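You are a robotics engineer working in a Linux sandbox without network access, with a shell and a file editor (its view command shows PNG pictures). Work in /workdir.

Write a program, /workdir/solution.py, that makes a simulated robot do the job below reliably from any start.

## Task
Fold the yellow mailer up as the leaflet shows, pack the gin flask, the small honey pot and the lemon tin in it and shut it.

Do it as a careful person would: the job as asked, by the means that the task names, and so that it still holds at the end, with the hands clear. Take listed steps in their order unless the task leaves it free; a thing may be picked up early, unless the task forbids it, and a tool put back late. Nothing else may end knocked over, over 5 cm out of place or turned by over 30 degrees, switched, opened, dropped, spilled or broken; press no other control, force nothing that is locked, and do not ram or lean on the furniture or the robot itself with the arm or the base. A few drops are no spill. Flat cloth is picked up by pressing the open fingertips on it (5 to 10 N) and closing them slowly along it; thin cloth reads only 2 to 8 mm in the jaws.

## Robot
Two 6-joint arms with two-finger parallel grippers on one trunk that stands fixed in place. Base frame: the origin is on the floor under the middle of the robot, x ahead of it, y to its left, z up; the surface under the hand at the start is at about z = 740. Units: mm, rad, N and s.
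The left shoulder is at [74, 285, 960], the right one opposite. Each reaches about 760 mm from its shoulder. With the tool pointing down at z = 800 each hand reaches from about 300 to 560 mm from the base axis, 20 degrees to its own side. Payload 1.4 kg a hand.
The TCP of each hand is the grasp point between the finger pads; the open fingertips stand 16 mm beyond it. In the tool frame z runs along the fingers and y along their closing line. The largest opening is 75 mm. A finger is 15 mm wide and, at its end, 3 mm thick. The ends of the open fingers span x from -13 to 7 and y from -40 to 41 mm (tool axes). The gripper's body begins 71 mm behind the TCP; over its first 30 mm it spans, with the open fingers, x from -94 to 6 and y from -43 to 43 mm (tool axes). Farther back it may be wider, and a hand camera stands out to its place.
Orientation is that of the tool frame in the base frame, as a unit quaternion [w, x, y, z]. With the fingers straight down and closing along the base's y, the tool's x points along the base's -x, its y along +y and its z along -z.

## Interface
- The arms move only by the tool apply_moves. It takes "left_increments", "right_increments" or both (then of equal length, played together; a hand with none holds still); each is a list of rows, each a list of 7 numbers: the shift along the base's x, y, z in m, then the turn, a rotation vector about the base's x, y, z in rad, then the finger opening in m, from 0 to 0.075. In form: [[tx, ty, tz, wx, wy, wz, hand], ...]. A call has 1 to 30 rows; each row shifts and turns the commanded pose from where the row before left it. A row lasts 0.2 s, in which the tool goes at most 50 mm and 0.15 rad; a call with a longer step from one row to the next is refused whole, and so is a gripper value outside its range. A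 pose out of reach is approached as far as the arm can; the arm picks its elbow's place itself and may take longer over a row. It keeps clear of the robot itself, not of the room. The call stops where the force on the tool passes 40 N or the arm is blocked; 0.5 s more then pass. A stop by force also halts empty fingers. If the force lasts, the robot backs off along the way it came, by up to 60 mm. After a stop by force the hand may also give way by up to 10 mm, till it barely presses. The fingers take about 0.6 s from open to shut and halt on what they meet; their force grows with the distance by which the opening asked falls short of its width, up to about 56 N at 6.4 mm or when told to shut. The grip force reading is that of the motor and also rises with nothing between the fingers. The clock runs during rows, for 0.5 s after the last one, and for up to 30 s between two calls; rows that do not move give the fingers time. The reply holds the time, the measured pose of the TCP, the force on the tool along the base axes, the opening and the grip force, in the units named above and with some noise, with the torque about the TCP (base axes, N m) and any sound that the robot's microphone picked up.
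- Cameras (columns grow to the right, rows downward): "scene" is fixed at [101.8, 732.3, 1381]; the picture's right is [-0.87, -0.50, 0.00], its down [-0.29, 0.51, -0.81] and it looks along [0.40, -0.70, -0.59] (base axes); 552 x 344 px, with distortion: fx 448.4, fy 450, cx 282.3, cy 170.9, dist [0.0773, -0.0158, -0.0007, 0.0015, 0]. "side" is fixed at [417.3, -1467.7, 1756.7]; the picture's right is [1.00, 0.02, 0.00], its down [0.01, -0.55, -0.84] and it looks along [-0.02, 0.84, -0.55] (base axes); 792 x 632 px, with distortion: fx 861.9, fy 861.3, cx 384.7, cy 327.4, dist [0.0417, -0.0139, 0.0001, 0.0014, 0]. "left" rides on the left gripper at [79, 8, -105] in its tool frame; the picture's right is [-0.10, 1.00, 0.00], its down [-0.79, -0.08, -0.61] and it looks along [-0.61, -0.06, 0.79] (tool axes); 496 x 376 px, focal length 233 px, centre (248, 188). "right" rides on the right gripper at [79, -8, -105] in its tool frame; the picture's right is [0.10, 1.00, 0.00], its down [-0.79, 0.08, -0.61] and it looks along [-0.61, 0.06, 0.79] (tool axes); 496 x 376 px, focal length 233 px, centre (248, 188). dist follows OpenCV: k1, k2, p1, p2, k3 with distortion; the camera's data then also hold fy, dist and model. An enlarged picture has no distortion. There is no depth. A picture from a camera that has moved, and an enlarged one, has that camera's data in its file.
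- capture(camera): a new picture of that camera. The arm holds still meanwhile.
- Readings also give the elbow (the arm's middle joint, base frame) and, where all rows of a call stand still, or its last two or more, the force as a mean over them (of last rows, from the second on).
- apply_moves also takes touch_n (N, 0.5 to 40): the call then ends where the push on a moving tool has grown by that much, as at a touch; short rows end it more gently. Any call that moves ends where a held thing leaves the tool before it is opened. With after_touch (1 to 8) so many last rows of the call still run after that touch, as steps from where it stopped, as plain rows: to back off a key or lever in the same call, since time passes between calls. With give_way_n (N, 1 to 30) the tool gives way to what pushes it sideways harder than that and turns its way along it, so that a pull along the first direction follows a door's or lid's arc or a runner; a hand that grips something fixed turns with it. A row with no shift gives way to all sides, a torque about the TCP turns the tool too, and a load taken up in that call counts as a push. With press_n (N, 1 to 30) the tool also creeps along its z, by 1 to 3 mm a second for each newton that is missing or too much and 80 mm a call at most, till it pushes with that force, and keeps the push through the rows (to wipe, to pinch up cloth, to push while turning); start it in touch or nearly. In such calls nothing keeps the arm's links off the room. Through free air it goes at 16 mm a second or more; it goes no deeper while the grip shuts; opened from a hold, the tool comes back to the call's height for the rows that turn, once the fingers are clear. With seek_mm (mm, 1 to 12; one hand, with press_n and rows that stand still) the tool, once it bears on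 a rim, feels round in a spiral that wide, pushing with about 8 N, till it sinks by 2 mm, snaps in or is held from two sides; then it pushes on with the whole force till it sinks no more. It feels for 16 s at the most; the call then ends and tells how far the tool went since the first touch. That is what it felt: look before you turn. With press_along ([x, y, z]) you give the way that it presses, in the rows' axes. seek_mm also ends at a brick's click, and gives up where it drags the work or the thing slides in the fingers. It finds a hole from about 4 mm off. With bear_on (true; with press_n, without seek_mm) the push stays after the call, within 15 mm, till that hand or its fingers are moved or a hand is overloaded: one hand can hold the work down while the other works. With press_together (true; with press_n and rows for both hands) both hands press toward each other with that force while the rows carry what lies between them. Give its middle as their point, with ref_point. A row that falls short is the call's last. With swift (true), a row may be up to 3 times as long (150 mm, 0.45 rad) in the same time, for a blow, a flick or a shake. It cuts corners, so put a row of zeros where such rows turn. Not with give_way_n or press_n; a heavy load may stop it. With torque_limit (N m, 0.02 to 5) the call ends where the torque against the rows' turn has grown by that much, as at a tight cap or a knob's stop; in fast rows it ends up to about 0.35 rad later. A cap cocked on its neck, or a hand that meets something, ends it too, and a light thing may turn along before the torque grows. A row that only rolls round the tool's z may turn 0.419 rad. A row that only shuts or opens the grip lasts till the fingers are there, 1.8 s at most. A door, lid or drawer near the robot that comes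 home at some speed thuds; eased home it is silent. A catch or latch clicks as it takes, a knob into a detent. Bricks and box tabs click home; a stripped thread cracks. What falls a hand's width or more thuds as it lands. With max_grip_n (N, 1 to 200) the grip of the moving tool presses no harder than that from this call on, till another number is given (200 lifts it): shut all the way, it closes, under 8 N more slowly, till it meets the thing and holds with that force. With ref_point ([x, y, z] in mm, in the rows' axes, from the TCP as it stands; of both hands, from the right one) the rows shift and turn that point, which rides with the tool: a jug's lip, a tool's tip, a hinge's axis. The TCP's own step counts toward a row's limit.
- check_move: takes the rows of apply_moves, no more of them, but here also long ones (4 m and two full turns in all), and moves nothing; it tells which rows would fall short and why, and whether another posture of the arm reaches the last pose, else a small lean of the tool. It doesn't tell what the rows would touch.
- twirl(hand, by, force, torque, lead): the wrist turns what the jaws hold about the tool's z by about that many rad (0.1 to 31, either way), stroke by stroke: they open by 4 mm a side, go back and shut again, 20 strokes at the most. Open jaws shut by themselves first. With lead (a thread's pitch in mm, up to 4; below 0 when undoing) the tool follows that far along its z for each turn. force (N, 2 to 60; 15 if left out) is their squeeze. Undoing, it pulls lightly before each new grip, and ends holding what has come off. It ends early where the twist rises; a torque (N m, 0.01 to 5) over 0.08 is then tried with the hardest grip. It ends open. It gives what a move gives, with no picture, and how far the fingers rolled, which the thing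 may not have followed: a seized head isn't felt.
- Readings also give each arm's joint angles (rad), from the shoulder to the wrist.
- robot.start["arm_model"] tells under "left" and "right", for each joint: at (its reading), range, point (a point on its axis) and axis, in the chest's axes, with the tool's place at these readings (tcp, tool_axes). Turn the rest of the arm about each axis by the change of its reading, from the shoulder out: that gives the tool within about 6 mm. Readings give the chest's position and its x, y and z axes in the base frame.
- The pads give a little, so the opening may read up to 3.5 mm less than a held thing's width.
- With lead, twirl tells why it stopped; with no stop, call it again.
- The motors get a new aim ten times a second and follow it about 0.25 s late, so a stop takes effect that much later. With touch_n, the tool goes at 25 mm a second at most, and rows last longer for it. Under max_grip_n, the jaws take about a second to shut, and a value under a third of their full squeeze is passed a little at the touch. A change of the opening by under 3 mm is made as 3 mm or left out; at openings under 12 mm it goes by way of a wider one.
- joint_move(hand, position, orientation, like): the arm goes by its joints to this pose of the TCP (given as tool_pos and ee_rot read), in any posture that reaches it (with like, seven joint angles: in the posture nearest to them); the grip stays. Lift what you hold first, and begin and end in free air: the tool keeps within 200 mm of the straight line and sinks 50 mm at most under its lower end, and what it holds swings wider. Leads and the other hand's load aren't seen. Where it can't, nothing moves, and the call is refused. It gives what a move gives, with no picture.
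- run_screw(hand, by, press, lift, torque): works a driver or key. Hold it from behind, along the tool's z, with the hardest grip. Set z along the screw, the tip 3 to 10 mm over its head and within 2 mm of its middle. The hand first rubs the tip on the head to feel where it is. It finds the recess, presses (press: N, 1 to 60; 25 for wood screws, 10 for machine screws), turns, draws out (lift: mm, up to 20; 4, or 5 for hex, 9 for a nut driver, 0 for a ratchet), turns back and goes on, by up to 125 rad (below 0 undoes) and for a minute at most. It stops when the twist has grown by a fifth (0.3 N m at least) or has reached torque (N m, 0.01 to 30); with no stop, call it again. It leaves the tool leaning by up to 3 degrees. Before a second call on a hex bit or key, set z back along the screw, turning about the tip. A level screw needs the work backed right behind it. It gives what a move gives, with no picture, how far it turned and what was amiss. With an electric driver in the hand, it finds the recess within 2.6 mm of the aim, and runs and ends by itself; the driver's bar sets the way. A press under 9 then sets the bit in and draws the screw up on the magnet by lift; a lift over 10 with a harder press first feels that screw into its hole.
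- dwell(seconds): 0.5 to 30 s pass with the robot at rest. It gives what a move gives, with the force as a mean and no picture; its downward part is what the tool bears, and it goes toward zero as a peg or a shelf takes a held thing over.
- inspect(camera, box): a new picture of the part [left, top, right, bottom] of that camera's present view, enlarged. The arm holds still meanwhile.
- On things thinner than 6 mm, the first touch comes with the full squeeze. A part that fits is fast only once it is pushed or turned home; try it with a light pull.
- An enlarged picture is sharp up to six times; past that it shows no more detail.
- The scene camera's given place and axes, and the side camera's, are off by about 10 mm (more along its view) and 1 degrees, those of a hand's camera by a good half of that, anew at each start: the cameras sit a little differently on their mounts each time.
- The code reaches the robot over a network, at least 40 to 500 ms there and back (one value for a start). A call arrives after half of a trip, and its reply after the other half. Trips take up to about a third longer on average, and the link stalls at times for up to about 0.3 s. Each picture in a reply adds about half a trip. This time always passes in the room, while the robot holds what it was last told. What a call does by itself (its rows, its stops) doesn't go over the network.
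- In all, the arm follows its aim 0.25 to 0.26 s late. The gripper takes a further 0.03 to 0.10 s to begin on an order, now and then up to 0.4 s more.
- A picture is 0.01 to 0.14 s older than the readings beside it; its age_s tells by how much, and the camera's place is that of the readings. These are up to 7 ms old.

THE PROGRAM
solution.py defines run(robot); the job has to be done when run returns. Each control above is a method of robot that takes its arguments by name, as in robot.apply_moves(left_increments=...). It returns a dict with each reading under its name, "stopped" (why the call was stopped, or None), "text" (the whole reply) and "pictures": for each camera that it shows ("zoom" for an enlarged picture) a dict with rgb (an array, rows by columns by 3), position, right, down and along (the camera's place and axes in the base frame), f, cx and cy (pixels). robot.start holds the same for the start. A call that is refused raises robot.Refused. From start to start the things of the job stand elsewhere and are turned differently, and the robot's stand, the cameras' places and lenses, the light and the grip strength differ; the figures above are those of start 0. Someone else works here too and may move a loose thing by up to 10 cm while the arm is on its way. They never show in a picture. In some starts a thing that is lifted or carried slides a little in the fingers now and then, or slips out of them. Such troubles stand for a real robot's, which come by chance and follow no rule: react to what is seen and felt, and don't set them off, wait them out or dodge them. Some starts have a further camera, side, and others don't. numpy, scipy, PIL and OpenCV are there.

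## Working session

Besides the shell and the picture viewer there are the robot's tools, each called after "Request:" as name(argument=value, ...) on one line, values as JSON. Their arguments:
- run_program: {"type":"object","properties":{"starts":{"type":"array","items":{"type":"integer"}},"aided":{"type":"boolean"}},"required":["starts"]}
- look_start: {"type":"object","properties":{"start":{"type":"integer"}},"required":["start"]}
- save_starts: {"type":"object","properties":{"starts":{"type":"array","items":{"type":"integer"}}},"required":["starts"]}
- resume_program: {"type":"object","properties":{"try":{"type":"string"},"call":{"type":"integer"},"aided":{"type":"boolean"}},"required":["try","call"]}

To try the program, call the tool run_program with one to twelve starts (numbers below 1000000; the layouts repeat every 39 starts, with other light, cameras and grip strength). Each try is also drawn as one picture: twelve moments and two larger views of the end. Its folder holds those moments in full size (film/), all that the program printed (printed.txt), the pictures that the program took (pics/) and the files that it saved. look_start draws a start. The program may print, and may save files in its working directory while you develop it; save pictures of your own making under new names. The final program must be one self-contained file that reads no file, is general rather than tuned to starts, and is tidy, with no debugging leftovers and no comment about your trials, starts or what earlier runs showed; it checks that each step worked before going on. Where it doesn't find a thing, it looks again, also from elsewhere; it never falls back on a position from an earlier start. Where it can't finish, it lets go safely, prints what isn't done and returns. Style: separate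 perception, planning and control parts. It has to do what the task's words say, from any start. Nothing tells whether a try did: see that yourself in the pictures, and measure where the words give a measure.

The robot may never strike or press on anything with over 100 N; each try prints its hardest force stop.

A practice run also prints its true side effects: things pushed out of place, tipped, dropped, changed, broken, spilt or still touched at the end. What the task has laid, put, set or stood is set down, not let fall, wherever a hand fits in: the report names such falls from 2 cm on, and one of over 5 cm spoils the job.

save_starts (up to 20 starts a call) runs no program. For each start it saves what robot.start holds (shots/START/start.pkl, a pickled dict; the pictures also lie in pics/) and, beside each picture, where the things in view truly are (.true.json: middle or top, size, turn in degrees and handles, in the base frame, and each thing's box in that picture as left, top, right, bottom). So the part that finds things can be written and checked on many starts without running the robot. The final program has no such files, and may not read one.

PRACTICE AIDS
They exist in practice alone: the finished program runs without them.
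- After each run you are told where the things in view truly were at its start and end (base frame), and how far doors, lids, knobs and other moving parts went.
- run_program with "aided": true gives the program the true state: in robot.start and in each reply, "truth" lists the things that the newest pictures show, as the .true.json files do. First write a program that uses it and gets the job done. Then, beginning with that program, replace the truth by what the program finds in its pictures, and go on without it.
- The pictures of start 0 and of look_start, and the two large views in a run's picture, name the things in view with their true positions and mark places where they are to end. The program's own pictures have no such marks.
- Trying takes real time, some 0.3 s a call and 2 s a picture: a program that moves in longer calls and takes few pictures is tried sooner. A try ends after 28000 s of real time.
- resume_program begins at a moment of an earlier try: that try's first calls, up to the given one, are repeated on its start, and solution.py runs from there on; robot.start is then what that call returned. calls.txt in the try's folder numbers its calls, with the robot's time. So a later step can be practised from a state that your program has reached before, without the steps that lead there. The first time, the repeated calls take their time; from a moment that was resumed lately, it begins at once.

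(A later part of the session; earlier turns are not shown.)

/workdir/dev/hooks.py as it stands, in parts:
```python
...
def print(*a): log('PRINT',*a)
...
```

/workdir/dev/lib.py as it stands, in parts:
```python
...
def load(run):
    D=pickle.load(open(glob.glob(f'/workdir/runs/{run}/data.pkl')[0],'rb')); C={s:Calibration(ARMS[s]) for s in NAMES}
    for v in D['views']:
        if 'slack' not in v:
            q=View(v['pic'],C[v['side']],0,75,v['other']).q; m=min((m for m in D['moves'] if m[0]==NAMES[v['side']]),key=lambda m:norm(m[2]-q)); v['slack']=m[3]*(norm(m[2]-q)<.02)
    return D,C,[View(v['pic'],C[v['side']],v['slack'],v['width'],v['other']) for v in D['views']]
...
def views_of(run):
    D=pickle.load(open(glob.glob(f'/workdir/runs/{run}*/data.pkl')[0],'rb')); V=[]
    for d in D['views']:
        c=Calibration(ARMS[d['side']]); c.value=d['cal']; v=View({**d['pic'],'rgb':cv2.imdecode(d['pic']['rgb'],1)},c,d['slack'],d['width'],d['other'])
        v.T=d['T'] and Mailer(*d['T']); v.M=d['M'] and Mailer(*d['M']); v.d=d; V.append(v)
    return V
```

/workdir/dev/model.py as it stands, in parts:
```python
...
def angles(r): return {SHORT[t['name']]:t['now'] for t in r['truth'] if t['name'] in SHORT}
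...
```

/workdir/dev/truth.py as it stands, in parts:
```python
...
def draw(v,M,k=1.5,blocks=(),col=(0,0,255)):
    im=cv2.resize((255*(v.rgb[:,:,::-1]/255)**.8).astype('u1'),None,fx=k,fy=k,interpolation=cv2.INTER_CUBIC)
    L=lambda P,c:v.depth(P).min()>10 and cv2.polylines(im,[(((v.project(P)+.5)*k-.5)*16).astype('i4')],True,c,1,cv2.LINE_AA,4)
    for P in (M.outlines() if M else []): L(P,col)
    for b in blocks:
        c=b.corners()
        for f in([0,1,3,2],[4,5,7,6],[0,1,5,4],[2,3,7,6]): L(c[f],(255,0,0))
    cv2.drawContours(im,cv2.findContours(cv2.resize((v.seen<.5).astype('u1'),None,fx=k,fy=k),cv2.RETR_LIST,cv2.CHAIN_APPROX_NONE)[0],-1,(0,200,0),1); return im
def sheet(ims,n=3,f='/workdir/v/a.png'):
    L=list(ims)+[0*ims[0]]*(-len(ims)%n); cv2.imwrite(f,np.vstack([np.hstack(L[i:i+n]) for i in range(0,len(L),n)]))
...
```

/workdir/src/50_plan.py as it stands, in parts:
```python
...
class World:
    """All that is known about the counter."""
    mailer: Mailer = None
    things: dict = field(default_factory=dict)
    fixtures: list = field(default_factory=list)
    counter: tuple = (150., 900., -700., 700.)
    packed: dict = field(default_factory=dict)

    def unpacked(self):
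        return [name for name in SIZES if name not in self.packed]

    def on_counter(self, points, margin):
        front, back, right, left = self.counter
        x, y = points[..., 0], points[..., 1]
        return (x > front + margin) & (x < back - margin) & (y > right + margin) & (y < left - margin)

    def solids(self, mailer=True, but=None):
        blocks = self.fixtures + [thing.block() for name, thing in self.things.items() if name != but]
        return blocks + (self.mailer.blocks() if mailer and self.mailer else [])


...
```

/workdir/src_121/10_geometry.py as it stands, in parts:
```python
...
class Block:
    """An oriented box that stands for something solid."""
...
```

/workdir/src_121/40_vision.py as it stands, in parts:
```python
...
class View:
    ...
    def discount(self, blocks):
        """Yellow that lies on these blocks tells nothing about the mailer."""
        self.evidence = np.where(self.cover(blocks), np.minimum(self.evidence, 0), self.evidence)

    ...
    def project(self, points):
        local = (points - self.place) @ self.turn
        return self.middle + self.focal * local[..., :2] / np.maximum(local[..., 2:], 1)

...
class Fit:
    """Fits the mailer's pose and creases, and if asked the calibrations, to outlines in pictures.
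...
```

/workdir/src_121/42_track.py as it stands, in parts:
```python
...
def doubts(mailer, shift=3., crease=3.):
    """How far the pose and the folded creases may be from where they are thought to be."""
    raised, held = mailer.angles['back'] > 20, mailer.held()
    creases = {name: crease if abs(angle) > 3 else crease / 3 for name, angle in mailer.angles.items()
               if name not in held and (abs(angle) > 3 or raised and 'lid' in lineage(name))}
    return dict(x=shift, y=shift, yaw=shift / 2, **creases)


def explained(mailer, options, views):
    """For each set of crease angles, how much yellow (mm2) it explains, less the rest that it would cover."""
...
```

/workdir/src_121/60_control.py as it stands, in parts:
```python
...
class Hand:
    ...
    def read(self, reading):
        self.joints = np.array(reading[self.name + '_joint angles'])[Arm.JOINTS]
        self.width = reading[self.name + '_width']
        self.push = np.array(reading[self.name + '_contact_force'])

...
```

```bash
cd /workdir; cat runs/123_start3/log.txt | cut -c1-170
```

```text
RESUME /workdir/runs/121_start3/s608.pkl 0.0000
608 DO twist_tuck s=1 0.1s
 628 v3 STOCK q0.81 [405.  -2. -88.] err[ 0.9 -4.2  0. ] tuck=108/44 wR=52/42 wL=56/40 | lid=1 tuck=44 wR=42 wL=40 flask[-23.  23.  12.]y1 pot[-34. -24.  18.] tin[ 37. -1
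628 DO fold_wing s=1 0.1s
 649 v7 STOCK q0.86 [406.   0. -89.] err[-0.1 -3.1  0.4] wR=92/101 | lid=-1 tuck=33 wR=101 wL=40 flask[-23.  23.  12.]y1 pot[-35. -25.  18.] tin[ 36. -19.  10.]
649 DO fold_wing s=-1 0.1s
 672 v11 STOCK q0.85 [406.  -1. -88.] err[ 0.1 -3.3  0.1] wR=92/101 wL=92/101 | lid=-1 tuck=33 wR=101 wL=101 flask[-22.  23.  12.]y0 pot[-35. -24.  18.] tin[ 36. -19.  10
672 DO shut_lid s=1 s=32 t=14 0.2s
  . 697 grip_tuc r -4,53,194 lag -0,-1,-1 w32.0  front=90 back=90 tuck=36 feR=90 beR=90 oR=90 tR=81 iR=98 wR=85 feL=90 beL=90 oL=90 tL=82 iL=98 wL=91
  . 698 grip_tuc r -5,52,191 lag 1,-3,-3 w38.0 box -0,-2,-2 tuck=44
  . 699 grip_tuc r -5,51,187 lag 1,-5,-6 w41.9  tuck=52
  . 700 grip_tuc r -5,53,181 lag 1,-8,-8 w44.9  tuck=60
  . 701 grip_tuc r -5,50,172 lag 1,-6,-8 w44.9  tuck=74
  . 702 grip_tuc r -6,49,163 lag 1,-6,-9 w45.1  tuck=88
  . 703 grip_tuc r -5,49,150 lag 1,-7,-3 w39.1  tuck=113
  . 704 grip_tuc r -5,44,147 lag 0,-3,-4 w33.1  tuck=118
  . 710 lower_li r -3,17,131 lag -1,-3,-2 w33.8 box 2,1,-1 lid=14 tuck=126
  . 711 lower_li r -3,4,123 lag -1,-6,-6 w33.8  lid=23 tuck=129
  . 712 lower_li r -3,-9,112 lag -1,-4,-7 w34.0  lid=35
  . 713 lower_li r -3,-19,96 lag -1,-1,-5 w34.0  lid=49 tuck=132 wR=88
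  . 714 lower_li r -3,-25,79 lag -1,-1,-3 w34.3  lid=63
  . 715 tuck_in r -5,-34,80 lag 0,-8,-4 w58.2  tuck=105
  . 716 tuck_in r -5,-40,66 lag 1,-8,-2 w61.2  lid=80 tuck=98
  . 717 tuck_in r -3,-42,54 lag -1,-6,2 w61.2  lid=91 tuck=88
  . 718 tuck_in r -3,-49,107 lag -2,1,1 w61.2 
 722 v16 STOCK q0.88 [408.  -6. -89.] err[ 1.  -3.6  0. ] lid=85/91 | lid=91 tuck=88 wR=89 wL=91 flask[-23.  23.  12.]y1 pot[-35. -25.  18.] tin[ 36. -19.  10.]
722 DO press_lid s=1 0.0s
 731 v19 STOCK q0.88 [408.  -5. -89.] err[ 0.8 -3.6  0.2] lid=85/91 | lid=91 tuck=89 wR=89 wL=91 flask[-23.  23.  12.]y1 pot[-35. -25.  18.] tin[ 36. -19.  10.]
731 DO press_lid s=1 0.0s
 741 v22 STOCK q0.88 [408.  -5. -89.] err[ 0.8 -3.4  0.2] lid=85/91 | lid=91 tuck=88 wR=89 wL=91 flask[-23.  23.  12.]y1 pot[-35. -25.  18.] tin[ 36. -19.  10.]
741 DO press_lid s=1 0.0s
 751 v25 STOCK q0.88 [408.  -6. -89.] err[ 1.2 -3.6  0.2] lid=85/91 | lid=91 tuck=89 wR=89 wL=91 flask[-23.  23.  12.]y1 pot[-35. -25.  18.] tin[ 36. -19.  10.]
751 DO press_lid s=1 0.0s
 762 v28 STOCK q0.88 [409.  -6. -89.] err[ 1.2 -3.2  0.2] lid=85/91 | lid=91 tuck=88 wR=89 wL=91 flask[-23.  23.  12.]y1 pot[-36. -25.  18.] tin[ 36. -19.  10.]
762 DO press_lid s=1 0.0s
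 771 v31 STOCK q0.88 [409.  -6. -89.] err[ 1.2 -2.8  0.2] lid=85/91 | lid=91 tuck=88 wR=89 wL=91 flask[-23.  23.  12.]y1 pot[-36. -25.  18.] tin[ 36. -19.  10.]
771 DO press_lid s=1 0.0s
 780 v34 STOCK q0.89 [409.  -6. -89.] err[ 0.9 -2.9  0.1] lid=85/91 | lid=91 tuck=88 wR=89 wL=91 flask[-23.  23.  12.]y1 pot[-36. -25.  18.] tin[ 35. -19.  10.]
780 DO press_lid s=1 0.0s
 790 v37 STOCK q0.87 [409.  -6. -89.] err[ 1.1 -2.7  0.2] lid=85/91 | lid=91 tuck=88 wR=89 wL=91 flask[-23.  23.  12.]y1 pot[-36. -25.  18.] tin[ 35. -19.  10.]
790 DO press_lid s=1 0.0s
 800 v40 STOCK q0.88 [410.  -5. -89.] err[ 0.7 -2.2  0.2] lid=85/92 | lid=92 tuck=88 wR=89 wL=91 flask[-23.  23.  12.]y1 pot[-36. -25.  18.] tin[ 35. -19.  10.]
800 DO press_lid s=1 0.0s
 809 v43 STOCK q0.88 [409.  -5. -89.] err[ 1.7 -2.5  0.1] lid=85/91 | lid=91 tuck=88 wR=89 wL=91 flask[-22.  23.  12.]y1 pot[-35. -25.  18.] tin[ 36. -19.  10.]
809 DO press_lid s=1 0.0s
 818 v46 STOCK q0.88 [409.  -6. -89.] err[ 2.  -2.6  0.1] lid=85/91 | lid=91 tuck=88 wR=89 wL=91 flask[-22.  23.  12.]y1 pot[-35. -25.  18.] tin[ 36. -19.  10.]
818 DO press_lid s=1 0.0s
 827 v49 STOCK q0.88 [409.  -6. -89.] err[ 2.2 -2.7  0. ] lid=85/91 | lid=91 tuck=88 wR=89 wL=91 flask[-22.  23.  12.]y1 pot[-35. -25.  18.] tin[ 36. -19.  10.]
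827 DO press_lid s=1 0.0s
 837 v52 STOCK q0.86 [409.  -6. -89.] err[ 2.3 -2.7  0. ] lid=85/91 | lid=91 tuck=88 wR=89 wL=91 flask[-22.  23.  12.]y1 pot[-35. -25.  18.] tin[ 36. -19.  10.]
837 DO press_lid s=1 0.0s
 847 v55 STOCK q0.89 [410.  -6. -89.] err[ 2.1 -2.3 -0. ] lid=85/91 | lid=91 tuck=88 wR=89 wL=91 flask[-22.  23.  12.]y1 pot[-35. -24.  18.] tin[ 36. -19.  10.]
847 DO press_lid s=1 0.0s
 857 v58 STOCK q0.88 [410.  -6. -89.] err[ 2.4 -2.4 -0. ] lid=85/92 | lid=92 tuck=88 wR=89 wL=91 flask[-22.  23.  12.]y1 pot[-35. -24.  18.] tin[ 36. -19.  10.]
857 DO press_lid s=1 0.0s
 866 v61 STOCK q0.88 [409.  -6. -89.] err[ 2.3 -2.6 -0. ] lid=85/91 | lid=91 tuck=88 wR=89 wL=91 flask[-22.  23.  12.]y1 pot[-35. -24.  18.] tin[ 36. -19.  10.]
866 DO press_lid s=1 0.0s
 875 v64 STOCK q0.86 [409.  -6. -89.] err[ 2.6 -3.8  0.1] lid=85/92 | lid=92 tuck=88 wR=89 wL=91 flask[-22.  22.  12.]y1 pot[-35. -25.  18.] tin[ 36. -20.  10.]
875 DO press_lid s=1 0.0s
 885 v67 STOCK q0.88 [409.  -6. -89.] err[ 2.5 -3.8 -0. ] lid=85/91 | lid=91 tuck=88 wR=89 wL=91 flask[-23.  22.  12.]y1 pot[-35. -25.  18.] tin[ 36. -20.  10.]
885 DO press_lid s=1 0.0s
 895 v70 STOCK q0.88 [409.  -6. -89.] err[ 2.  -3.7  0. ] lid=85/91 | lid=91 tuck=88 wR=89 wL=91 flask[-23.  22.  12.]y1 pot[-35. -25.  18.] tin[ 36. -20.  10.]
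895 DO press_lid s=1 0.0s
 906 v73 STOCK q0.88 [410.  -5. -89.] err[ 1.8 -3.3  0.1] lid=85/91 | lid=91 tuck=88 wR=89 wL=91 flask[-23.  22.  12.]y1 pot[-35. -25.  18.] tin[ 36. -20.  10.]
906 DO press_lid s=1 0.0s
 918 v76 STOCK q0.86 [409.  -6. -89.] err[ 2.2 -3.5 -0. ] lid=85/91 | lid=91 tuck=88 wR=89 wL=91 flask[-23.  22.  12.]y1 pot[-35. -25.  18.] tin[ 36. -20.  10.]
918 DO press_lid s=1 0.0s
 928 v79 STOCK q0.87 [409.  -6. -89.] err[ 2.7 -3.7 -0. ] lid=85/91 | lid=91 tuck=88 wR=89 wL=91 flask[-23.  22.  12.]y1 pot[-35. -25.  18.] tin[ 36. -20.  10.]
928 DO press_lid s=1 0.0s
 938 v82 STOCK q0.88 [409.  -6. -89.] err[ 2.8 -3.7 -0.1] lid=85/91 | lid=91 tuck=88 wR=89 wL=91 flask[-23.  22.  12.]y1 pot[-35. -25.  18.] tin[ 36. -20.  10.]
938 DO press_lid s=1 0.0s
 947 v85 STOCK q0.88 [409.  -6. -89.] err[ 2.2 -3.6 -0.1] lid=85/91 | lid=91 tuck=88 wR=89 wL=91 flask[-23.  22.  12.]y1 pot[-35. -25.  18.] tin[ 36. -20.  10.]
947 DO press_lid s=1 0.0s
 956 v88 STOCK q0.87 [409.  -6. -89.] err[ 2.1 -3.7  0. ] lid=85/91 | lid=91 tuck=88 wR=89 wL=91 flask[-23.  22.  12.]y1 pot[-36. -25.  18.] tin[ 36. -20.  10.]
956 DO press_lid s=1 0.0s
 965 v91 STOCK q0.87 [409.  -6. -89.] err[ 2.5 -3.7 -0. ] lid=85/91 | lid=91 tuck=88 wR=89 wL=91 flask[-23.  22.  12.]y1 pot[-36. -25.  18.] tin[ 36. -20.  10.]
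965 DO press_lid s=1 0.0s
 974 v94 STOCK q0.87 [409.  -6. -89.] err[ 2.1 -3.6 -0.1] lid=85/91 | lid=91 tuck=88 wR=89 wL=91 flask[-23.  23.  12.]y1 pot[-36. -25.  18.] tin[ 35. -20.  10.]
974 DO press_lid s=1 0.0s
 983 v97 STOCK q0.87 [409.  -6. -89.] err[ 2.  -3.5 -0. ] lid=85/91 | lid=91 tuck=88 wR=89 wL=91 flask[-23.  23.  12.]y1 pot[-36. -25.  18.] tin[ 35. -19.  10.]
983 DO press_lid s=1 0.0s
 992 v100 STOCK q0.87 [409.  -6. -89.] err[ 2.  -3.5 -0. ] lid=85/92 | lid=92 tuck=88 wR=89 wL=91 flask[-23.  23.  12.]y1 pot[-36. -25.  18.] tin[ 35. -19.  10.]
992 DO press_lid s=1 0.0s
 1001 v103 STOCK q0.88 [410.  -6. -89.] err[ 3.2 -3.4 -0.2] lid=85/91 | lid=91 tuck=88 wR=89 wL=91 flask[-22.  23.  12.]y1 pot[-35. -25.  18.] tin[ 36. -19.  10.]
1001 DO press_lid s=1 0.0s
 1010 v106 STOCK q0.89 [410.  -5. -89.] err[ 2.8 -3.3 -0.2] lid=85/91 | lid=91 tuck=88 wR=89 wL=91 flask[-22.  23.  12.]y1 pot[-35. -25.  18.] tin[ 36. -19.  10.]
1010 DO press_lid s=1 0.0s
 1020 v109 STOCK q0.89 [410.  -6. -89.] err[ 3.3 -3.3 -0.2] lid=85/91 | lid=91 tuck=88 wR=89 wL=91 flask[-22.  23.  12.]y1 pot[-35. -25.  18.] tin[ 36. -19.  10.]
1020 DO press_lid s=1 0.0s
 1029 v112 STOCK q0.88 [410.  -6. -89.] err[ 3.  -3.3 -0.1] lid=85/92 | lid=92 tuck=88 wR=89 wL=91 flask[-22.  23.  12.]y1 pot[-35. -25.  18.] tin[ 36. -19.  10.]
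1029 DO press_lid s=1 0.0s
 1038 v115 STOCK q0.87 [410.  -6. -89.] err[ 3.1 -3.2 -0.1] lid=85/91 | lid=91 tuck=88 wR=89 wL=91 flask[-22.  23.  12.]y1 pot[-35. -25.  18.] tin[ 36. -19.  10.]
1038 DO press_lid s=1 0.0s
 1047 v118 STOCK q0.88 [409.  -6. -89.] err[ 3.4 -3.4 -0. ] lid=85/91 | lid=91 tuck=88 wR=89 wL=91 flask[-22.  23.  12.]y1 pot[-35. -25.  18.] tin[ 36. -19.  10.]
1047 DO press_lid s=1 0.0s
 1056 v121 STOCK q0.88 [409.  -6. -89.] err[ 3.4 -3.6 -0.1] lid=85/91 | lid=91 tuck=88 wR=89 wL=91 flask[-22.  23.  12.]y1 pot[-35. -25.  18.] tin[ 36. -19.  10.]
1056 DO press_lid s=1 0.0s
 1065 v124 STOCK q0.89 [409.  -6. -89.] err[ 3.3 -3.5 -0. ] lid=85/91 | lid=91 tuck=88 wR=89 wL=91 flask[-22.  23.  12.]y1 pot[-35. -25.  18.] tin[ 36. -19.  10.]
1065 DO press_lid s=1 0.0s
 1074 v127 STOCK q0.90 [409.  -6. -89.] err[ 3.1 -3.4 -0. ] lid=85/91 | lid=91 tuck=88 wR=89 wL=91 flask[-22.  23.  12.]y1 pot[-35. -25.  18.] tin[ 36. -19.  10.]
1074 DO press_lid s=1 0.0s
 1083 v130 STOCK q0.88 [409.  -6. -89.] err[ 3.6 -3.5 -0.2] lid=85/91 | lid=91 tuck=88 wR=89 wL=91 flask[-22.  23.  12.]y1 pot[-35. -25.  18.] tin[ 36. -19.  10.]
1083 DO press_lid s=1 0.0s
 1092 v133 STOCK q0.87 [409.  -6. -89.] err[ 2.9 -3.5 -0.2] lid=85/91 | lid=91 tuck=88 wR=89 wL=91 flask[-23.  23.  12.]y1 pot[-35. -25.  18.] tin[ 36. -19.  10.]
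1092 DO press_lid s=1 0.0s
 1103 v136 STOCK q0.88 [410.  -6. -89.] err[ 3.  -3.3 -0.2] lid=85/91 | lid=91 tuck=88 wR=89 wL=91 flask[-23.  23.  12.]y1 pot[-35. -25.  18.] tin[ 36. -19.  10.]
1103 DO press_lid s=1 0.0s
 1112 v139 STOCK q0.89 [410.  -5. -89.] err[ 2.8 -3.3 -0.2] lid=85/91 | lid=91 tuck=88 wR=89 wL=91 flask[-23.  23.  12.]y1 pot[-35. -25.  18.] tin[ 36. -19.  10.]
1112 DO press_lid s=1 0.0s
 1124 v142 STOCK q0.87 [410.  -5. -89.] err[ 2.6 -3.3 -0.2] lid=85/91 | lid=91 tuck=88 wR=89 wL=91 flask[-23.  23.  12.]y1 pot[-35. -25.  18.] tin[ 36. -19.  10.]
1124 DO press_lid s=1 0.0s
 1133 v145 STOCK q0.90 [410.  -5. -89.] err[ 2.3 -3.4 -0.2] lid=85/91 | lid=91 tuck=88 wR=89 wL=91 flask[-23.  23.  12.]y1 pot[-35. -25.  18.] tin[ 36. -19.  10.]
1133 DO press_lid s=1 0.0s
 1143 v148 STOCK q0.88 [409.  -6. -89.] err[ 2.9 -3.6 -0.3] lid=85/91 | lid=91 tuck=88 wR=89 wL=91 flask[-23.  23.  12.]y1 pot[-36. -25.  18.] tin[ 36. -19.  10.]
1143 DO press_lid s=1 0.0s
 1153 v151 STOCK q0.88 [409.  -5. -89.] err[ 2.6 -3.5 -0.2] lid=85/91 | lid=91 tuck=88 wR=89 wL=91 flask[-23.  23.  12.]y1 pot[-36. -25.  18.] tin[ 36. -19.  10.]
1153 DO press_lid s=1 0.0s
 1164 v154 STOCK q0.89 [409.  -5. -89.] err[ 2.9 -3.5 -0.2] lid=85/91 | lid=91 tuck=88 wR=89 wL=91 flask[-23.  23.  12.]y1 pot[-36. -24.  18.] tin[ 35. -19.  10.]
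1164 DO press_lid s=1 0.0s
 1175 v157 STOCK q0.87 [410.  -5. -89.] err[ 2.8 -3.4 -0.2] lid=85/92 | lid=92 tuck=88 wR=89 wL=91 flask[-23.  23.  12.]y1 pot[-36. -24.  18.] tin[ 35. -19.  10.]
1175 DO press_lid s=1 0.0s
 1185 v160 STOCK q0.87 [410.  -5. -89.] err[ 2.5 -3.4 -0.2] lid=85/91 | lid=91 tuck=88 wR=89 wL=91 flask[-23.  23.  12.]y1 pot[-36. -24.  18.] tin[ 35. -19.  10.]
1185 DO press_lid s=1 0.0s
 1194 v163 STOCK q0.85 [409.  -5. -89.] err[ 3.4 -3.4 -0.4] lid=85/91 | lid=91 tuck=88 wR=89 wL=91 flask[-22.  23.  12.]y1 pot[-35. -24.  18.] tin[ 36. -19.  10.]
1194 DO press_lid s=1 0.0s
 1203 v166 STOCK q0.87 [409.  -5. -89.] err[ 3.6 -3.5 -0.3] lid=85/91 | lid=91 tuck=88 wR=89 wL=91 flask[-22.  23.  12.]y1 pot[-35. -24.  18.] tin[ 36. -19.  10.]
1203 DO press_lid s=1 0.0s
 1212 v169 STOCK q0.87 [409.  -5. -89.] err[ 3.8 -3.6 -0.4] lid=85/91 | lid=91 tuck=88 wR=89 wL=91 flask[-22.  23.  12.]y1 pot[-35. -24.  18.] tin[ 36. -19.  10.]
1212 DO press_lid s=1 0.0s
 1223 v172 STOCK q0.86 [409.  -5. -89.] err[ 3.6 -4.5 -0.3] lid=85/91 | lid=91 tuck=88 wR=89 wL=91 flask[-22.  22.  12.]y1 pot[-35. -25.  18.] tin[ 36. -20.  10.]
1223 DO press_lid s=1 0.0s
 1234 v175 STOCK q0.87 [410.  -5. -89.] err[ 3.7 -4.4 -0.3] lid=85/91 | lid=91 tuck=88 wR=89 wL=91 flask[-22.  22.  12.]y1 pot[-35. -25.  18.] tin[ 36. -20.  10.]
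1234 DO press_lid s=1 0.0s
 1245 v178 STOCK q0.88 [409.  -6. -89.] err[ 3.9 -4.5 -0.4] lid=85/91 | lid=91 tuck=88 wR=89 wL=91 flask[-22.  22.  12.]y1 pot[-35. -25.  18.] tin[ 36. -20.  10.]
1245 DO press_lid s=1 0.0s
 1254 v181 STOCK q0.88 [409.  -5. -89.] err[ 3.3 -4.5 -0.4] lid=85/91 | lid=91 tuck=88 wR=89 wL=91 flask[-22.  22.  12.]y1 pot[-35. -25.  18.] tin[ 36. -20.  10.]
1254 DO press_lid s=1 0.0s
 1263 v184 STOCK q0.87 [409.  -5. -89.] err[ 3.6 -4.4 -0.4] lid=85/91 | lid=91 tuck=88 wR=89 wL=91 flask[-22.  22.  12.]y1 pot[-35. -25.  18.] tin[ 36. -20.  10.]
1263 DO press_lid s=1 0.0s
 1272 v187 STOCK q0.87 [409.  -5. -89.] err[ 3.5 -4.7 -0.3] lid=85/91 | lid=91 tuck=88 wR=89 wL=91 flask[-22.  22.  12.]y1 pot[-35. -25.  18.] tin[ 36. -20.  10.]
1272 DO press_lid s=1 0.0s
 1281 v190 STOCK q0.87 [409.  -5. -89.] err[ 3.6 -4.6 -0.4] lid=85/92 | lid=92 tuck=88 wR=89 wL=91 flask[-23.  22.  12.]y1 pot[-35. -25.  18.] tin[ 36. -20.  10.]
1281 DO press_lid s=1 0.0s
 1290 v193 STOCK q0.88 [409.  -6. -89.] err[ 4.  -4.7 -0.4] lid=85/91 | lid=91 tuck=88 wR=89 wL=91 flask[-23.  23.  12.]y1 pot[-35. -25.  18.] tin[ 36. -20.  10.]
1290 DO press_lid s=1 0.0s
 1299 v196 STOCK q0.88 [410.  -6. -89.] err[ 3.9 -4.3 -0.2] lid=85/92 | lid=92 tuck=88 wR=89 wL=91 flask[-23.  23.  12.]y1 pot[-35. -25.  18.] tin[ 36. -20.  10.]
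1299 DO press_lid s=1 0.0s
 1309 v199 STOCK q0.88 [409.  -5. -89.] err[ 3.6 -4.5 -0.2] lid=85/91 | lid=91 tuck=88 wR=89 wL=91 flask[-23.  23.  12.]y1 pot[-35. -25.  18.] tin[ 36. -20.  10.]
1309 DO press_lid s=1 0.0s
 1318 v202 STOCK q0.87 [410.  -5. -89.] err[ 3.5 -4.4 -0.3] lid=85/91 | lid=91 tuck=88 wR=89 wL=91 flask[-23.  23.  12.]y1 pot[-36. -25.  18.] tin[ 36. -20.  10.]
1318 DO press_lid s=1 0.0s
 1327 v205 STOCK q0.87 [410.  -5. -89.] err[ 3.4 -4.2 -0.3] lid=85/91 | lid=91 tuck=88 wR=89 wL=91 flask[-23.  23.  12.]y1 pot[-36. -25.  18.] tin[ 36. -20.  10.]
1327 DO press_lid s=1 0.0s
 1336 v208 STOCK q0.87 [410.  -5. -89.] err[ 3.2 -4.4 -0.3] lid=85/91 | lid=91 tuck=88 wR=89 wL=91 flask[-23.  23.  12.]y1 pot[-36. -25.  18.] tin[ 35. -20.  10.]
1336 DO press_lid s=1 0.0s
 1345 v211 STOCK q0.86 [409.  -5. -89.] err[ 3.5 -4.4 -0.3] lid=85/91 | lid=91 tuck=88 wR=89 wL=91 flask[-23.  23.  12.]y1 pot[-36. -25.  18.] tin[ 35. -19.  10.]
1345 DO press_lid s=1 0.0s
PRINT The mailer is folded, packed and shut.
END calls 1350 cpu 32 clock 3358.4
```

```bash
cd /workdir; cat dev/lib.py dev/show.py | cut -c1-260; cat pr.sh
```

```text
import glob,pickle,json,time,sys
exec(''.join(open(f).read() for f in sorted(glob.glob('/workdir/src/*.py'))))
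np.set_printoptions(precision=1,suppress=True,linewidth=220)
def start(k): return pickle.load(open(f'/workdir/shots/{k%39}/start.pkl','rb'))
def truths(k):
    T={}
    for f in glob.glob(f'/workdir/shots/{k%39}/pics/*.true.json'): T.update({t['name']:t for t in json.load(open(f))['things']})
    return T
class Fake:
    """perfect robot without pictures"""
    class Refused(Exception): pass
    def __init__(s,k): s.start=start(k); s.r=dict(s.start); s.rows=0
    def apply_moves(s,**kw):
        for side,h in NAMES.items():
            if h+'_increments' in kw:
                A=ARMS[side]; p,R=A.pose(np.array(s.r[h+'_joint angles'])[A.JOINTS]); p=p-16*R[:,2]
                for r in kw[h+'_increments']: p=p+1000*np.array(r[:3]); R=rotation_of(np.array(r[3:6]))@R; s.rows+=1
                s.r[h+'_joint angles']=np.insert(A.solve(p+16*R[:,2],R)[0],2,0); s.r[h+'_width']=r[6]*1000
        return s.r
    def capture(s,camera): return s.start
exec(open('/workdir/dev/truth.py').read())
def load(run):
    D=pickle.load(open(glob.glob(f'/workdir/runs/{run}/data.pkl')[0],'rb')); C={s:Calibration(ARMS[s]) for s in NAMES}
    for v in D['views']:
        if 'slack' not in v:
            q=View(v['pic'],C[v['side']],0,75,v['other']).q; m=min((m for m in D['moves'] if m[0]==NAMES[v['side']]),key=lambda m:norm(m[2]-q)); v['slack']=m[3]*(norm(m[2]-q)<.02)
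    return D,C,[View(v['pic'],C[v['side']],v['slack'],v['width'],v['other']) for v in D['views']]
def calibrated(k):
    D,C,V=load(f'094_start{k}'); m,c,n=pickle.load(open('/workdir/dev/cal094.pkl','rb'))[k]; M=Mailer(*m); T=true_mailer(D['views'][-1]['truth'],True)
    for s in C: C[s].value=c[s]
    for v,a in zip(V,n): v.nudge=a; v.aim(); v.mask()
    return D,V,M,(lambda p:M.centre+about(Z,M.yaw-T.yaw)@(vec(*p)-T.centre)),M.yaw-T.yaw
def views_of(run):
    D=pickle.load(open(glob.glob(f'/workdir/runs/{run}*/data.pkl')[0],'rb')); V=[]
    for d in D['views']:
        c=Calibration(ARMS[d['side']]); c.value=d['cal']; v=View({**d['pic'],'rgb':cv2.imdecode(d['pic']['rgb'],1)},c,d['slack'],d['width'],d['other'])
        v.T=d['T'] and Mailer(*d['T']); v.M=d['M'] and Mailer(*d['M']); v.d=d; V.append(v)
    return V
# show.py run k i j ... : views with the true (t) or believed (m) outline or none (n)
exec(open('/workdir/dev/lib.py').read())
V=views_of(sys.argv[1]); k=float(sys.argv[2][1:]); I=list(map(int,sys.argv[3:]))
sheet([draw(V[i],{'t':V[i].T,'m':V[i].M,'n':None}[sys.argv[2][0]],k) for i in I],min(len(I),int(1500//(496*k))))
#!/bin/bash
# ./pr.sh RUN [context] : trouble lines of each start with the lines before
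for d in runs/$1_start*; do echo "== ${d#*_}"; sed 's/front=90 back=90 //; s/feR=90 beR=90 oR=90 tR=[78][0-9] iR=\(9[789]\|100\)/R/; s/feL=90 beL=90 oL=90 tL=[78][0-9] iL=\(9[789]\|100\)/L/; s/PRINT Setback while trying to/!/; s/np.float64//g' $d/log.txt | grep -B${2:-2} "^!\|STOP\|PRINT\|Traceback\|Error\|^   at\|^END" | grep -v "^--" | cut -c1-${3:-150}; done
```

```bash
cd /workdir; sed -n '/^class Fit/,/^def search_mailer/p' src/40_vision.py | head -190
```

```text
class Fit:
    """Fits the mailer's pose and creases, and if asked the calibrations, to outlines in pictures.

    doubt gives for 'x', 'y', 'yaw' and any crease how far it may be off; the rest stays as it is.
    """
    WOBBLE = vec(0.5, 0.5, 0.5, 0.0016, 0.0016, 0.0016)
    SHRINK = (1, 0.8, 0.6, 0.45, 0.3, 0.2, 0.12, 0.06, 0.03, 0, 0)

    def __init__(self, mailer, doubt, views, learn=False, wobble=1., first=0):
        self.mailer, self.views, self.names = copy.deepcopy(mailer), views, list(doubt)
        self.kinds = [False] * (mailer is not None) + [True] * learn
        self.learners = list({view.calibration: 0 for view in views}) if learn else []
        priors = [np.diag(vec(*doubt.values()) ** -2)] + [c.information for c in self.learners]
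        priors += [np.diag((wobble * self.WOBBLE) ** -2)] * len(views)
        ends = np.cumsum([len(prior) for prior in priors])
        self.slices = [slice(end - len(prior), end) for end, prior in zip(ends, priors)]
        self.prior = np.zeros((ends[-1], ends[-1]))
        for part, prior in zip(self.slices, priors):
            self.prior[part, part] = prior
        self.change = np.zeros(ends[-1])
        for part, view in zip(self.slices[-len(views):], views):
            self.change[part] = view.nudge
        self.covariance = self.vague = np.linalg.inv(self.prior)
        self.found = self.expected = 0
        for shrink in self.SHRINK[first:]:
            self.improve(shrink)
        self.doubt = dict(zip(self.names, np.sqrt(np.diag(self.covariance))))
        self.quality = self.found / max(self.expected, 20)

    def teach(self):
        """Hand a share of the certainty that was gained on to the calibrations, so that they stay able to learn."""
        for calibration, part in zip(self.learners, self.slices[1:]):
            gained = np.linalg.inv(self.covariance[part, part]) - calibration.information
            calibration.information = calibration.information + 0.15 * gained

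    def card_edges(self, view, frames):
        """The mailer's outer outline in a view, and how it moves with each unknown."""
        number, flat, tangents, outward = OUTLINE
        turns, origins = (np.array([frame[k] for frame in frames.values()])[number] for k in (0, 1))
        points, tangents, outward = (np.einsum('nij,nj->ni', turns, v) for v in (flat, tangents, outward))
        points += origins
        points += CARD / 2 * turns[..., 2] * np.sign(((view.place - points) * turns[..., 2]).sum(1))[:, None]
        pixels, normals, gradients = view.edge_frames(points, tangents, outward)
        covered = view.silhouette(self.mailer.outlines()).astype('f4')
        margin = 2.5 + CARD * view.focal / np.maximum(view.depth(points), 30)[:, None] * vec(0.7, 1.5)
        clear = sample(covered, pixels[:, None] + margin[..., None] * normals[:, None]).max(1) < 0.3
        keep = clear & (view.depth(points) > 30) & (sample(view.seen, pixels) > 0.9)
        points, gradients, number = points[keep], gradients[keep], number[keep]
        jacobian = np.zeros((len(points), len(self.change)))
        for column, name in enumerate(self.names):
            if name in ('x', 'y'):
                jacobian[:, column] = gradients[:, POSE.index(name)]
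                continue
            if name == 'yaw':
                pivot, axis, moved = self.mailer.centre, Z, 1
            else:
                (turn, origin), (_, point, axis, _) = frames[name], PANELS[name]
                pivot, axis = origin + turn @ point, turn @ axis
                moved = np.array([name in lineage(panel) for panel in PANELS])[number]
            jacobian[:, column] = np.radians(np.cross(points - pivot, gradients) @ axis) * moved
        camera = -np.hstack([gradients, np.cross(points - view.place, gradients)])
        jacobian[:, self.slices[self.views.index(view) - len(self.views)]] = camera
        if self.learners:
            jacobian[:, self.slices[1 + self.learners.index(view.calibration)]] = camera @ view.twists
        return pixels[keep], normals[keep], jacobian, 0.35 + 0.45 * norm(gradients)

    def finger_edges(self, view):
        """The outline of the view's own fingers, which moves only with the camera's seat."""
        points, tangents, outward = (v @ view.hand.T for v in finger_samples(view.width))
        points = view.place + (points + view.tip + view.nudge[:3] - view.place) @ rotation_of(view.nudge[3:]).T
        pixels, normals, gradients = view.edge_frames(points, tangents, outward)
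        jacobian = np.zeros((len(points), len(self.change)))
        end = self.slices[1 + self.learners.index(view.calibration)].stop
        jacobian[:, end - 6:end] = -np.hstack([gradients, np.cross(points - view.place, gradients)]) @ view.twists[:, -6:]
        return pixels, normals, jacobian, np.full(len(points), 0.9)

    def improve(self, shrink):
        frames, rows = self.mailer and self.mailer.frames(), []
        self.found = self.expected = 0
        for view in self.views:
            for finger in self.kinds:
                pixels, normals, jacobian, noise = self.finger_edges(view) if finger else self.card_edges(view, frames)
                if not len(pixels):
                    continue
                spread = np.sqrt(((jacobian @ self.vague) * jacobian).sum(1))
                reach = np.minimum(2.2 * spread, 45) * shrink + 2 + 2 * noise
                offsets = view.steps(pixels, normals, reach, finger)
                good = np.isfinite(offsets)
                rows.append((jacobian[good], offsets[good], np.maximum(noise, reach / 4)[good]))
                if not finger:
                    self.found += (np.abs(offsets[good]) < 1 + 2 * noise[good]).sum()
                    self.expected += len(pixels)
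        if not rows:
            return
        jacobian, offsets, noise = (np.concatenate(part) for part in zip(*rows))
        step = np.zeros(len(self.change))
        for softness in (4, 2, 1.5, 1.5):
            weights = 1 / (1 + ((offsets - jacobian @ step) / (softness * noise)) ** 2) / (3 * noise ** 2)
            self.covariance = np.linalg.inv(jacobian.T @ (jacobian * weights[:, None]) + self.prior)
            step = self.covariance @ (jacobian.T @ (weights * offsets) - self.prior @ self.change)
        self.apply(step)

    def apply(self, step):
        self.change += step
        for name, amount in zip(self.names, step):
            if name in POSE:
                setattr(self.mailer, name, getattr(self.mailer, name) + amount)
            else:
                self.mailer.angles[name] += amount
        for calibration, part in zip(self.learners, self.slices[1:]):
            calibration.value = calibration.value + step[part]
        for view, part in zip(self.views, self.slices[-len(self.views):]):
            view.nudge = view.nudge + step[part]
            view.aim()


def scores(points, weights, poses, views, blur):
    """For each pose (x, y, yaw) of some points: how well their weights match the yellow in the views."""
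    turns = about(Z, poses[:, 2])[:, :2, :2]
    flat = np.einsum('hij,pj->hpi', turns, points[:, :2]) + poses[:, None, :2]
    placed = np.dstack([flat, np.broadcast_to(points[:, 2], flat.shape[:2])]).astype('f4')
    return sum(sample(cv2.GaussianBlur(view.evidence, (0, 0), blur), view.project(placed)) @ weights for view in views)


def best_pose(points, weights, views, middle, span):
    """The pose within middle +- span at which the points match the views best, and its score."""
    random = np.random.default_rng(0)
    count = int(np.clip(np.prod(span / (9, 9, 5)), 150, 5000))
    poses = middle + span * random.uniform(-1, 1, (count, 3))
    spacing = 2 * span / count ** (1 / 3)
    for blur, kept in ((7, 30), (5, 20), (3, 10), (2, 6), (1, 3), (1, 1)):
        score = scores(points, weights, poses, views, blur)
        order = np.argsort(-score)[:kept]
        best, spacing = poses[order], spacing * 0.55
        poses = np.vstack([best, (best + spacing * random.normal(size=(max(count // 5, 90) // kept, kept, 3))).reshape(-1, 3)])
    return best[0], score[order[0]]


def search_mailer(mailer, views, span):
```

```bash
cd /workdir; cat > /tmp/a.py <<'E'
exec(open('/workdir/dev/lib.py').read())
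A=views_of('123'); B=views_of('121')
pickle.dump(None,open('/tmp/x','wb'))
def crop(v,M,k=3):
    im=draw(v,M,k); c=(v.project(v.T.centre+60*Z)*k).astype(int); im=np.pad(im,((300,300),(300,300),(0,0))); return im[c[1]+300-230:c[1]+300+170,c[0]+300-240:c[0]+300+240]
sheet([crop(A[15],A[17].M),crop(A[16],A[17].M),crop(A[2],A[4].M),crop(B[31],B[31].M),crop(B[32],B[32].M),crop(A[3],A[4].M)],3)
E
python3 /tmp/a.py
```

```text
(no output)
```

View /workdir/v/a.png

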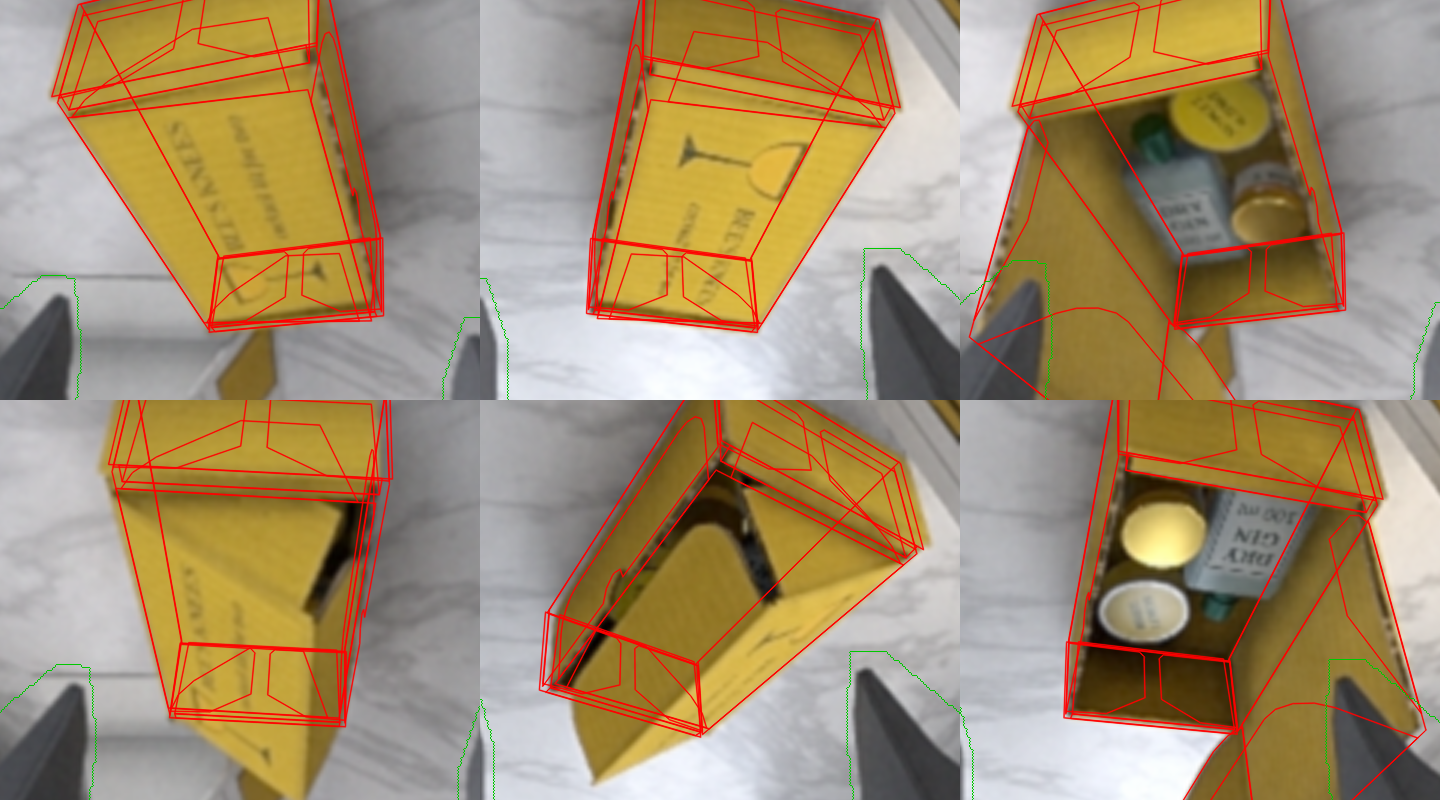

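```bash
cd /workdir; cat > /tmp/a.py <<'E'
exec(open('/workdir/dev/lib.py').read())
A=views_of('123'); B=views_of('121')
def prep(run,V,i):
    w=pickle.load(open(glob.glob(f'/workdir/runs/{run}*/data.pkl')[0],'rb'))['world']
    vs=V[i:i+2]
    for v in vs: v.discount([Block(**b) for b in w['fixtures']])
    return vs
np.set_printoptions(precision=0)
vs=prep('121',B,31); M=vs[0].M; f=Fit(M,doubts(M,7,7),vs,wobble=2); print(f.quality,f.mailer.pose,vs[0].T.pose,{n:round(f.mailer.angles[n]) for n in('lid','tuck')})
for v in vs: print(explained(f.mailer,[{'lid':a} for a in range(0,95,9)],[v]))
vs=prep('123',A,2); M=vs[0].M; f=Fit(M,doubts(M,7,7),vs,wobble=2); print(f.quality,f.mailer.pose,vs[0].T.pose,{n:round(f.mailer.angles[n]) for n in('lid','tuck','wingR','wingL')})
for v in vs: print(explained(f.mailer,[{'tuck':a} for a in range(0,111,9)],[v]))
def ev(v): return np.repeat((127+127*v.evidence).astype('u1')[...,None],3,2)
sheet([draw(vs[0],vs[0].T,1),draw(vs[1],vs[1].T,1),ev(vs[0]),ev(vs[1]),ev(B[31]),ev(B[32])],3)
E
python3 /tmp/a.py; sed -n '/    def discount/,/^    def [a-z]*(self, p/p' src/40_vision.py | head -24; grep -n "evidence" src/40_vision.py | head; grep -n -A14 "^def attitudes\|^def viewpoints" src/*.py | cut -d- -f3-
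```

```text
0.7696078431372549 [ 417.   -4. -105.] [ 422.   -3. -105.] {'lid': 86, 'tuck': 87}
[-8374. -5780. -2165. -1568. -1347. -1441. -1372. -1141.  -792.  -117.     0.]
[-11642. -10643.  -8990.  -6106.  -2370.    365.    960.    645.    323.      5.    -37.]
0.8768020969855832 [405.  -0. -88.] [409.  -1. -88.] {'lid': 2, 'tuck': 45, 'wingR': 51, 'wingL': 48}
[-2845. -2767. -2425. -1914. -1052.  -161.   -46.  -301.  -385.  -298.  -183.   -86.   -24.]
[-2288. -2257. -2009. -1612. -1015.  -194.  -221.  -406.  -453.  -399.  -263.  -106.   -29.]
    def discount(self, blocks):
        """Yellow that lies on these blocks tells nothing about the mailer."""
        self.evidence = np.where(self.cover(blocks), np.minimum(self.evidence, 0), self.evidence)

    def depth(self, points):
102:        self.evidence = np.clip((self.yellow - 0.3) * 8, -1, 1) * self.seen
111:        self.evidence = np.where(self.cover(blocks), np.minimum(self.evidence, 0), self.evidence)
327:    return sum(sample(cv2.GaussianBlur(view.evidence, (0, 0), blur), view.project(placed)) @ weights for view in views)
src/50_plan.py:136:def viewpoints(arm, target, turns, distances):
    """Hand poses whose camera sees the target in the free upper part of its picture."""
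    turns = np.array([turn for turn in turns for _ in distances])
    reach = np.tile(distances, len(turns) // len(distances))[:, None]
    places = target - reach * (turns @ unit(vec(-0.4, 0, 1))) - turns @ arm.camera[0]
    return places, turns

src/50_plan.py:143:def attitudes(side, yaw, pitch):
    """Hand orientations to look from, those nearest to the given one first."""
    triples = itertools.product((0, 30, -30, 50, 70, 90, -60), (10, 25, 40, -10), (0, 25, -25))
    triples = sorted(triples, key=lambda t: abs(t[0] - yaw) + 1.5 * abs(t[1] - pitch) + 1.5 * abs(t[2]))
    return [tool(side * yaw, pitch, side * roll) for yaw, pitch, roll in triples]


# ======================================================================================
# Planning: where to lay the mailer and the things
# ======================================================================================

def pose_gap(a, b):
    """How far apart two poses of the mailer are, roughly in mm at its rim."""
    return norm(a[..., :2] - b[..., :2]) + 3 * np.abs(wrap(a[..., 2] - b[..., 2]))
```

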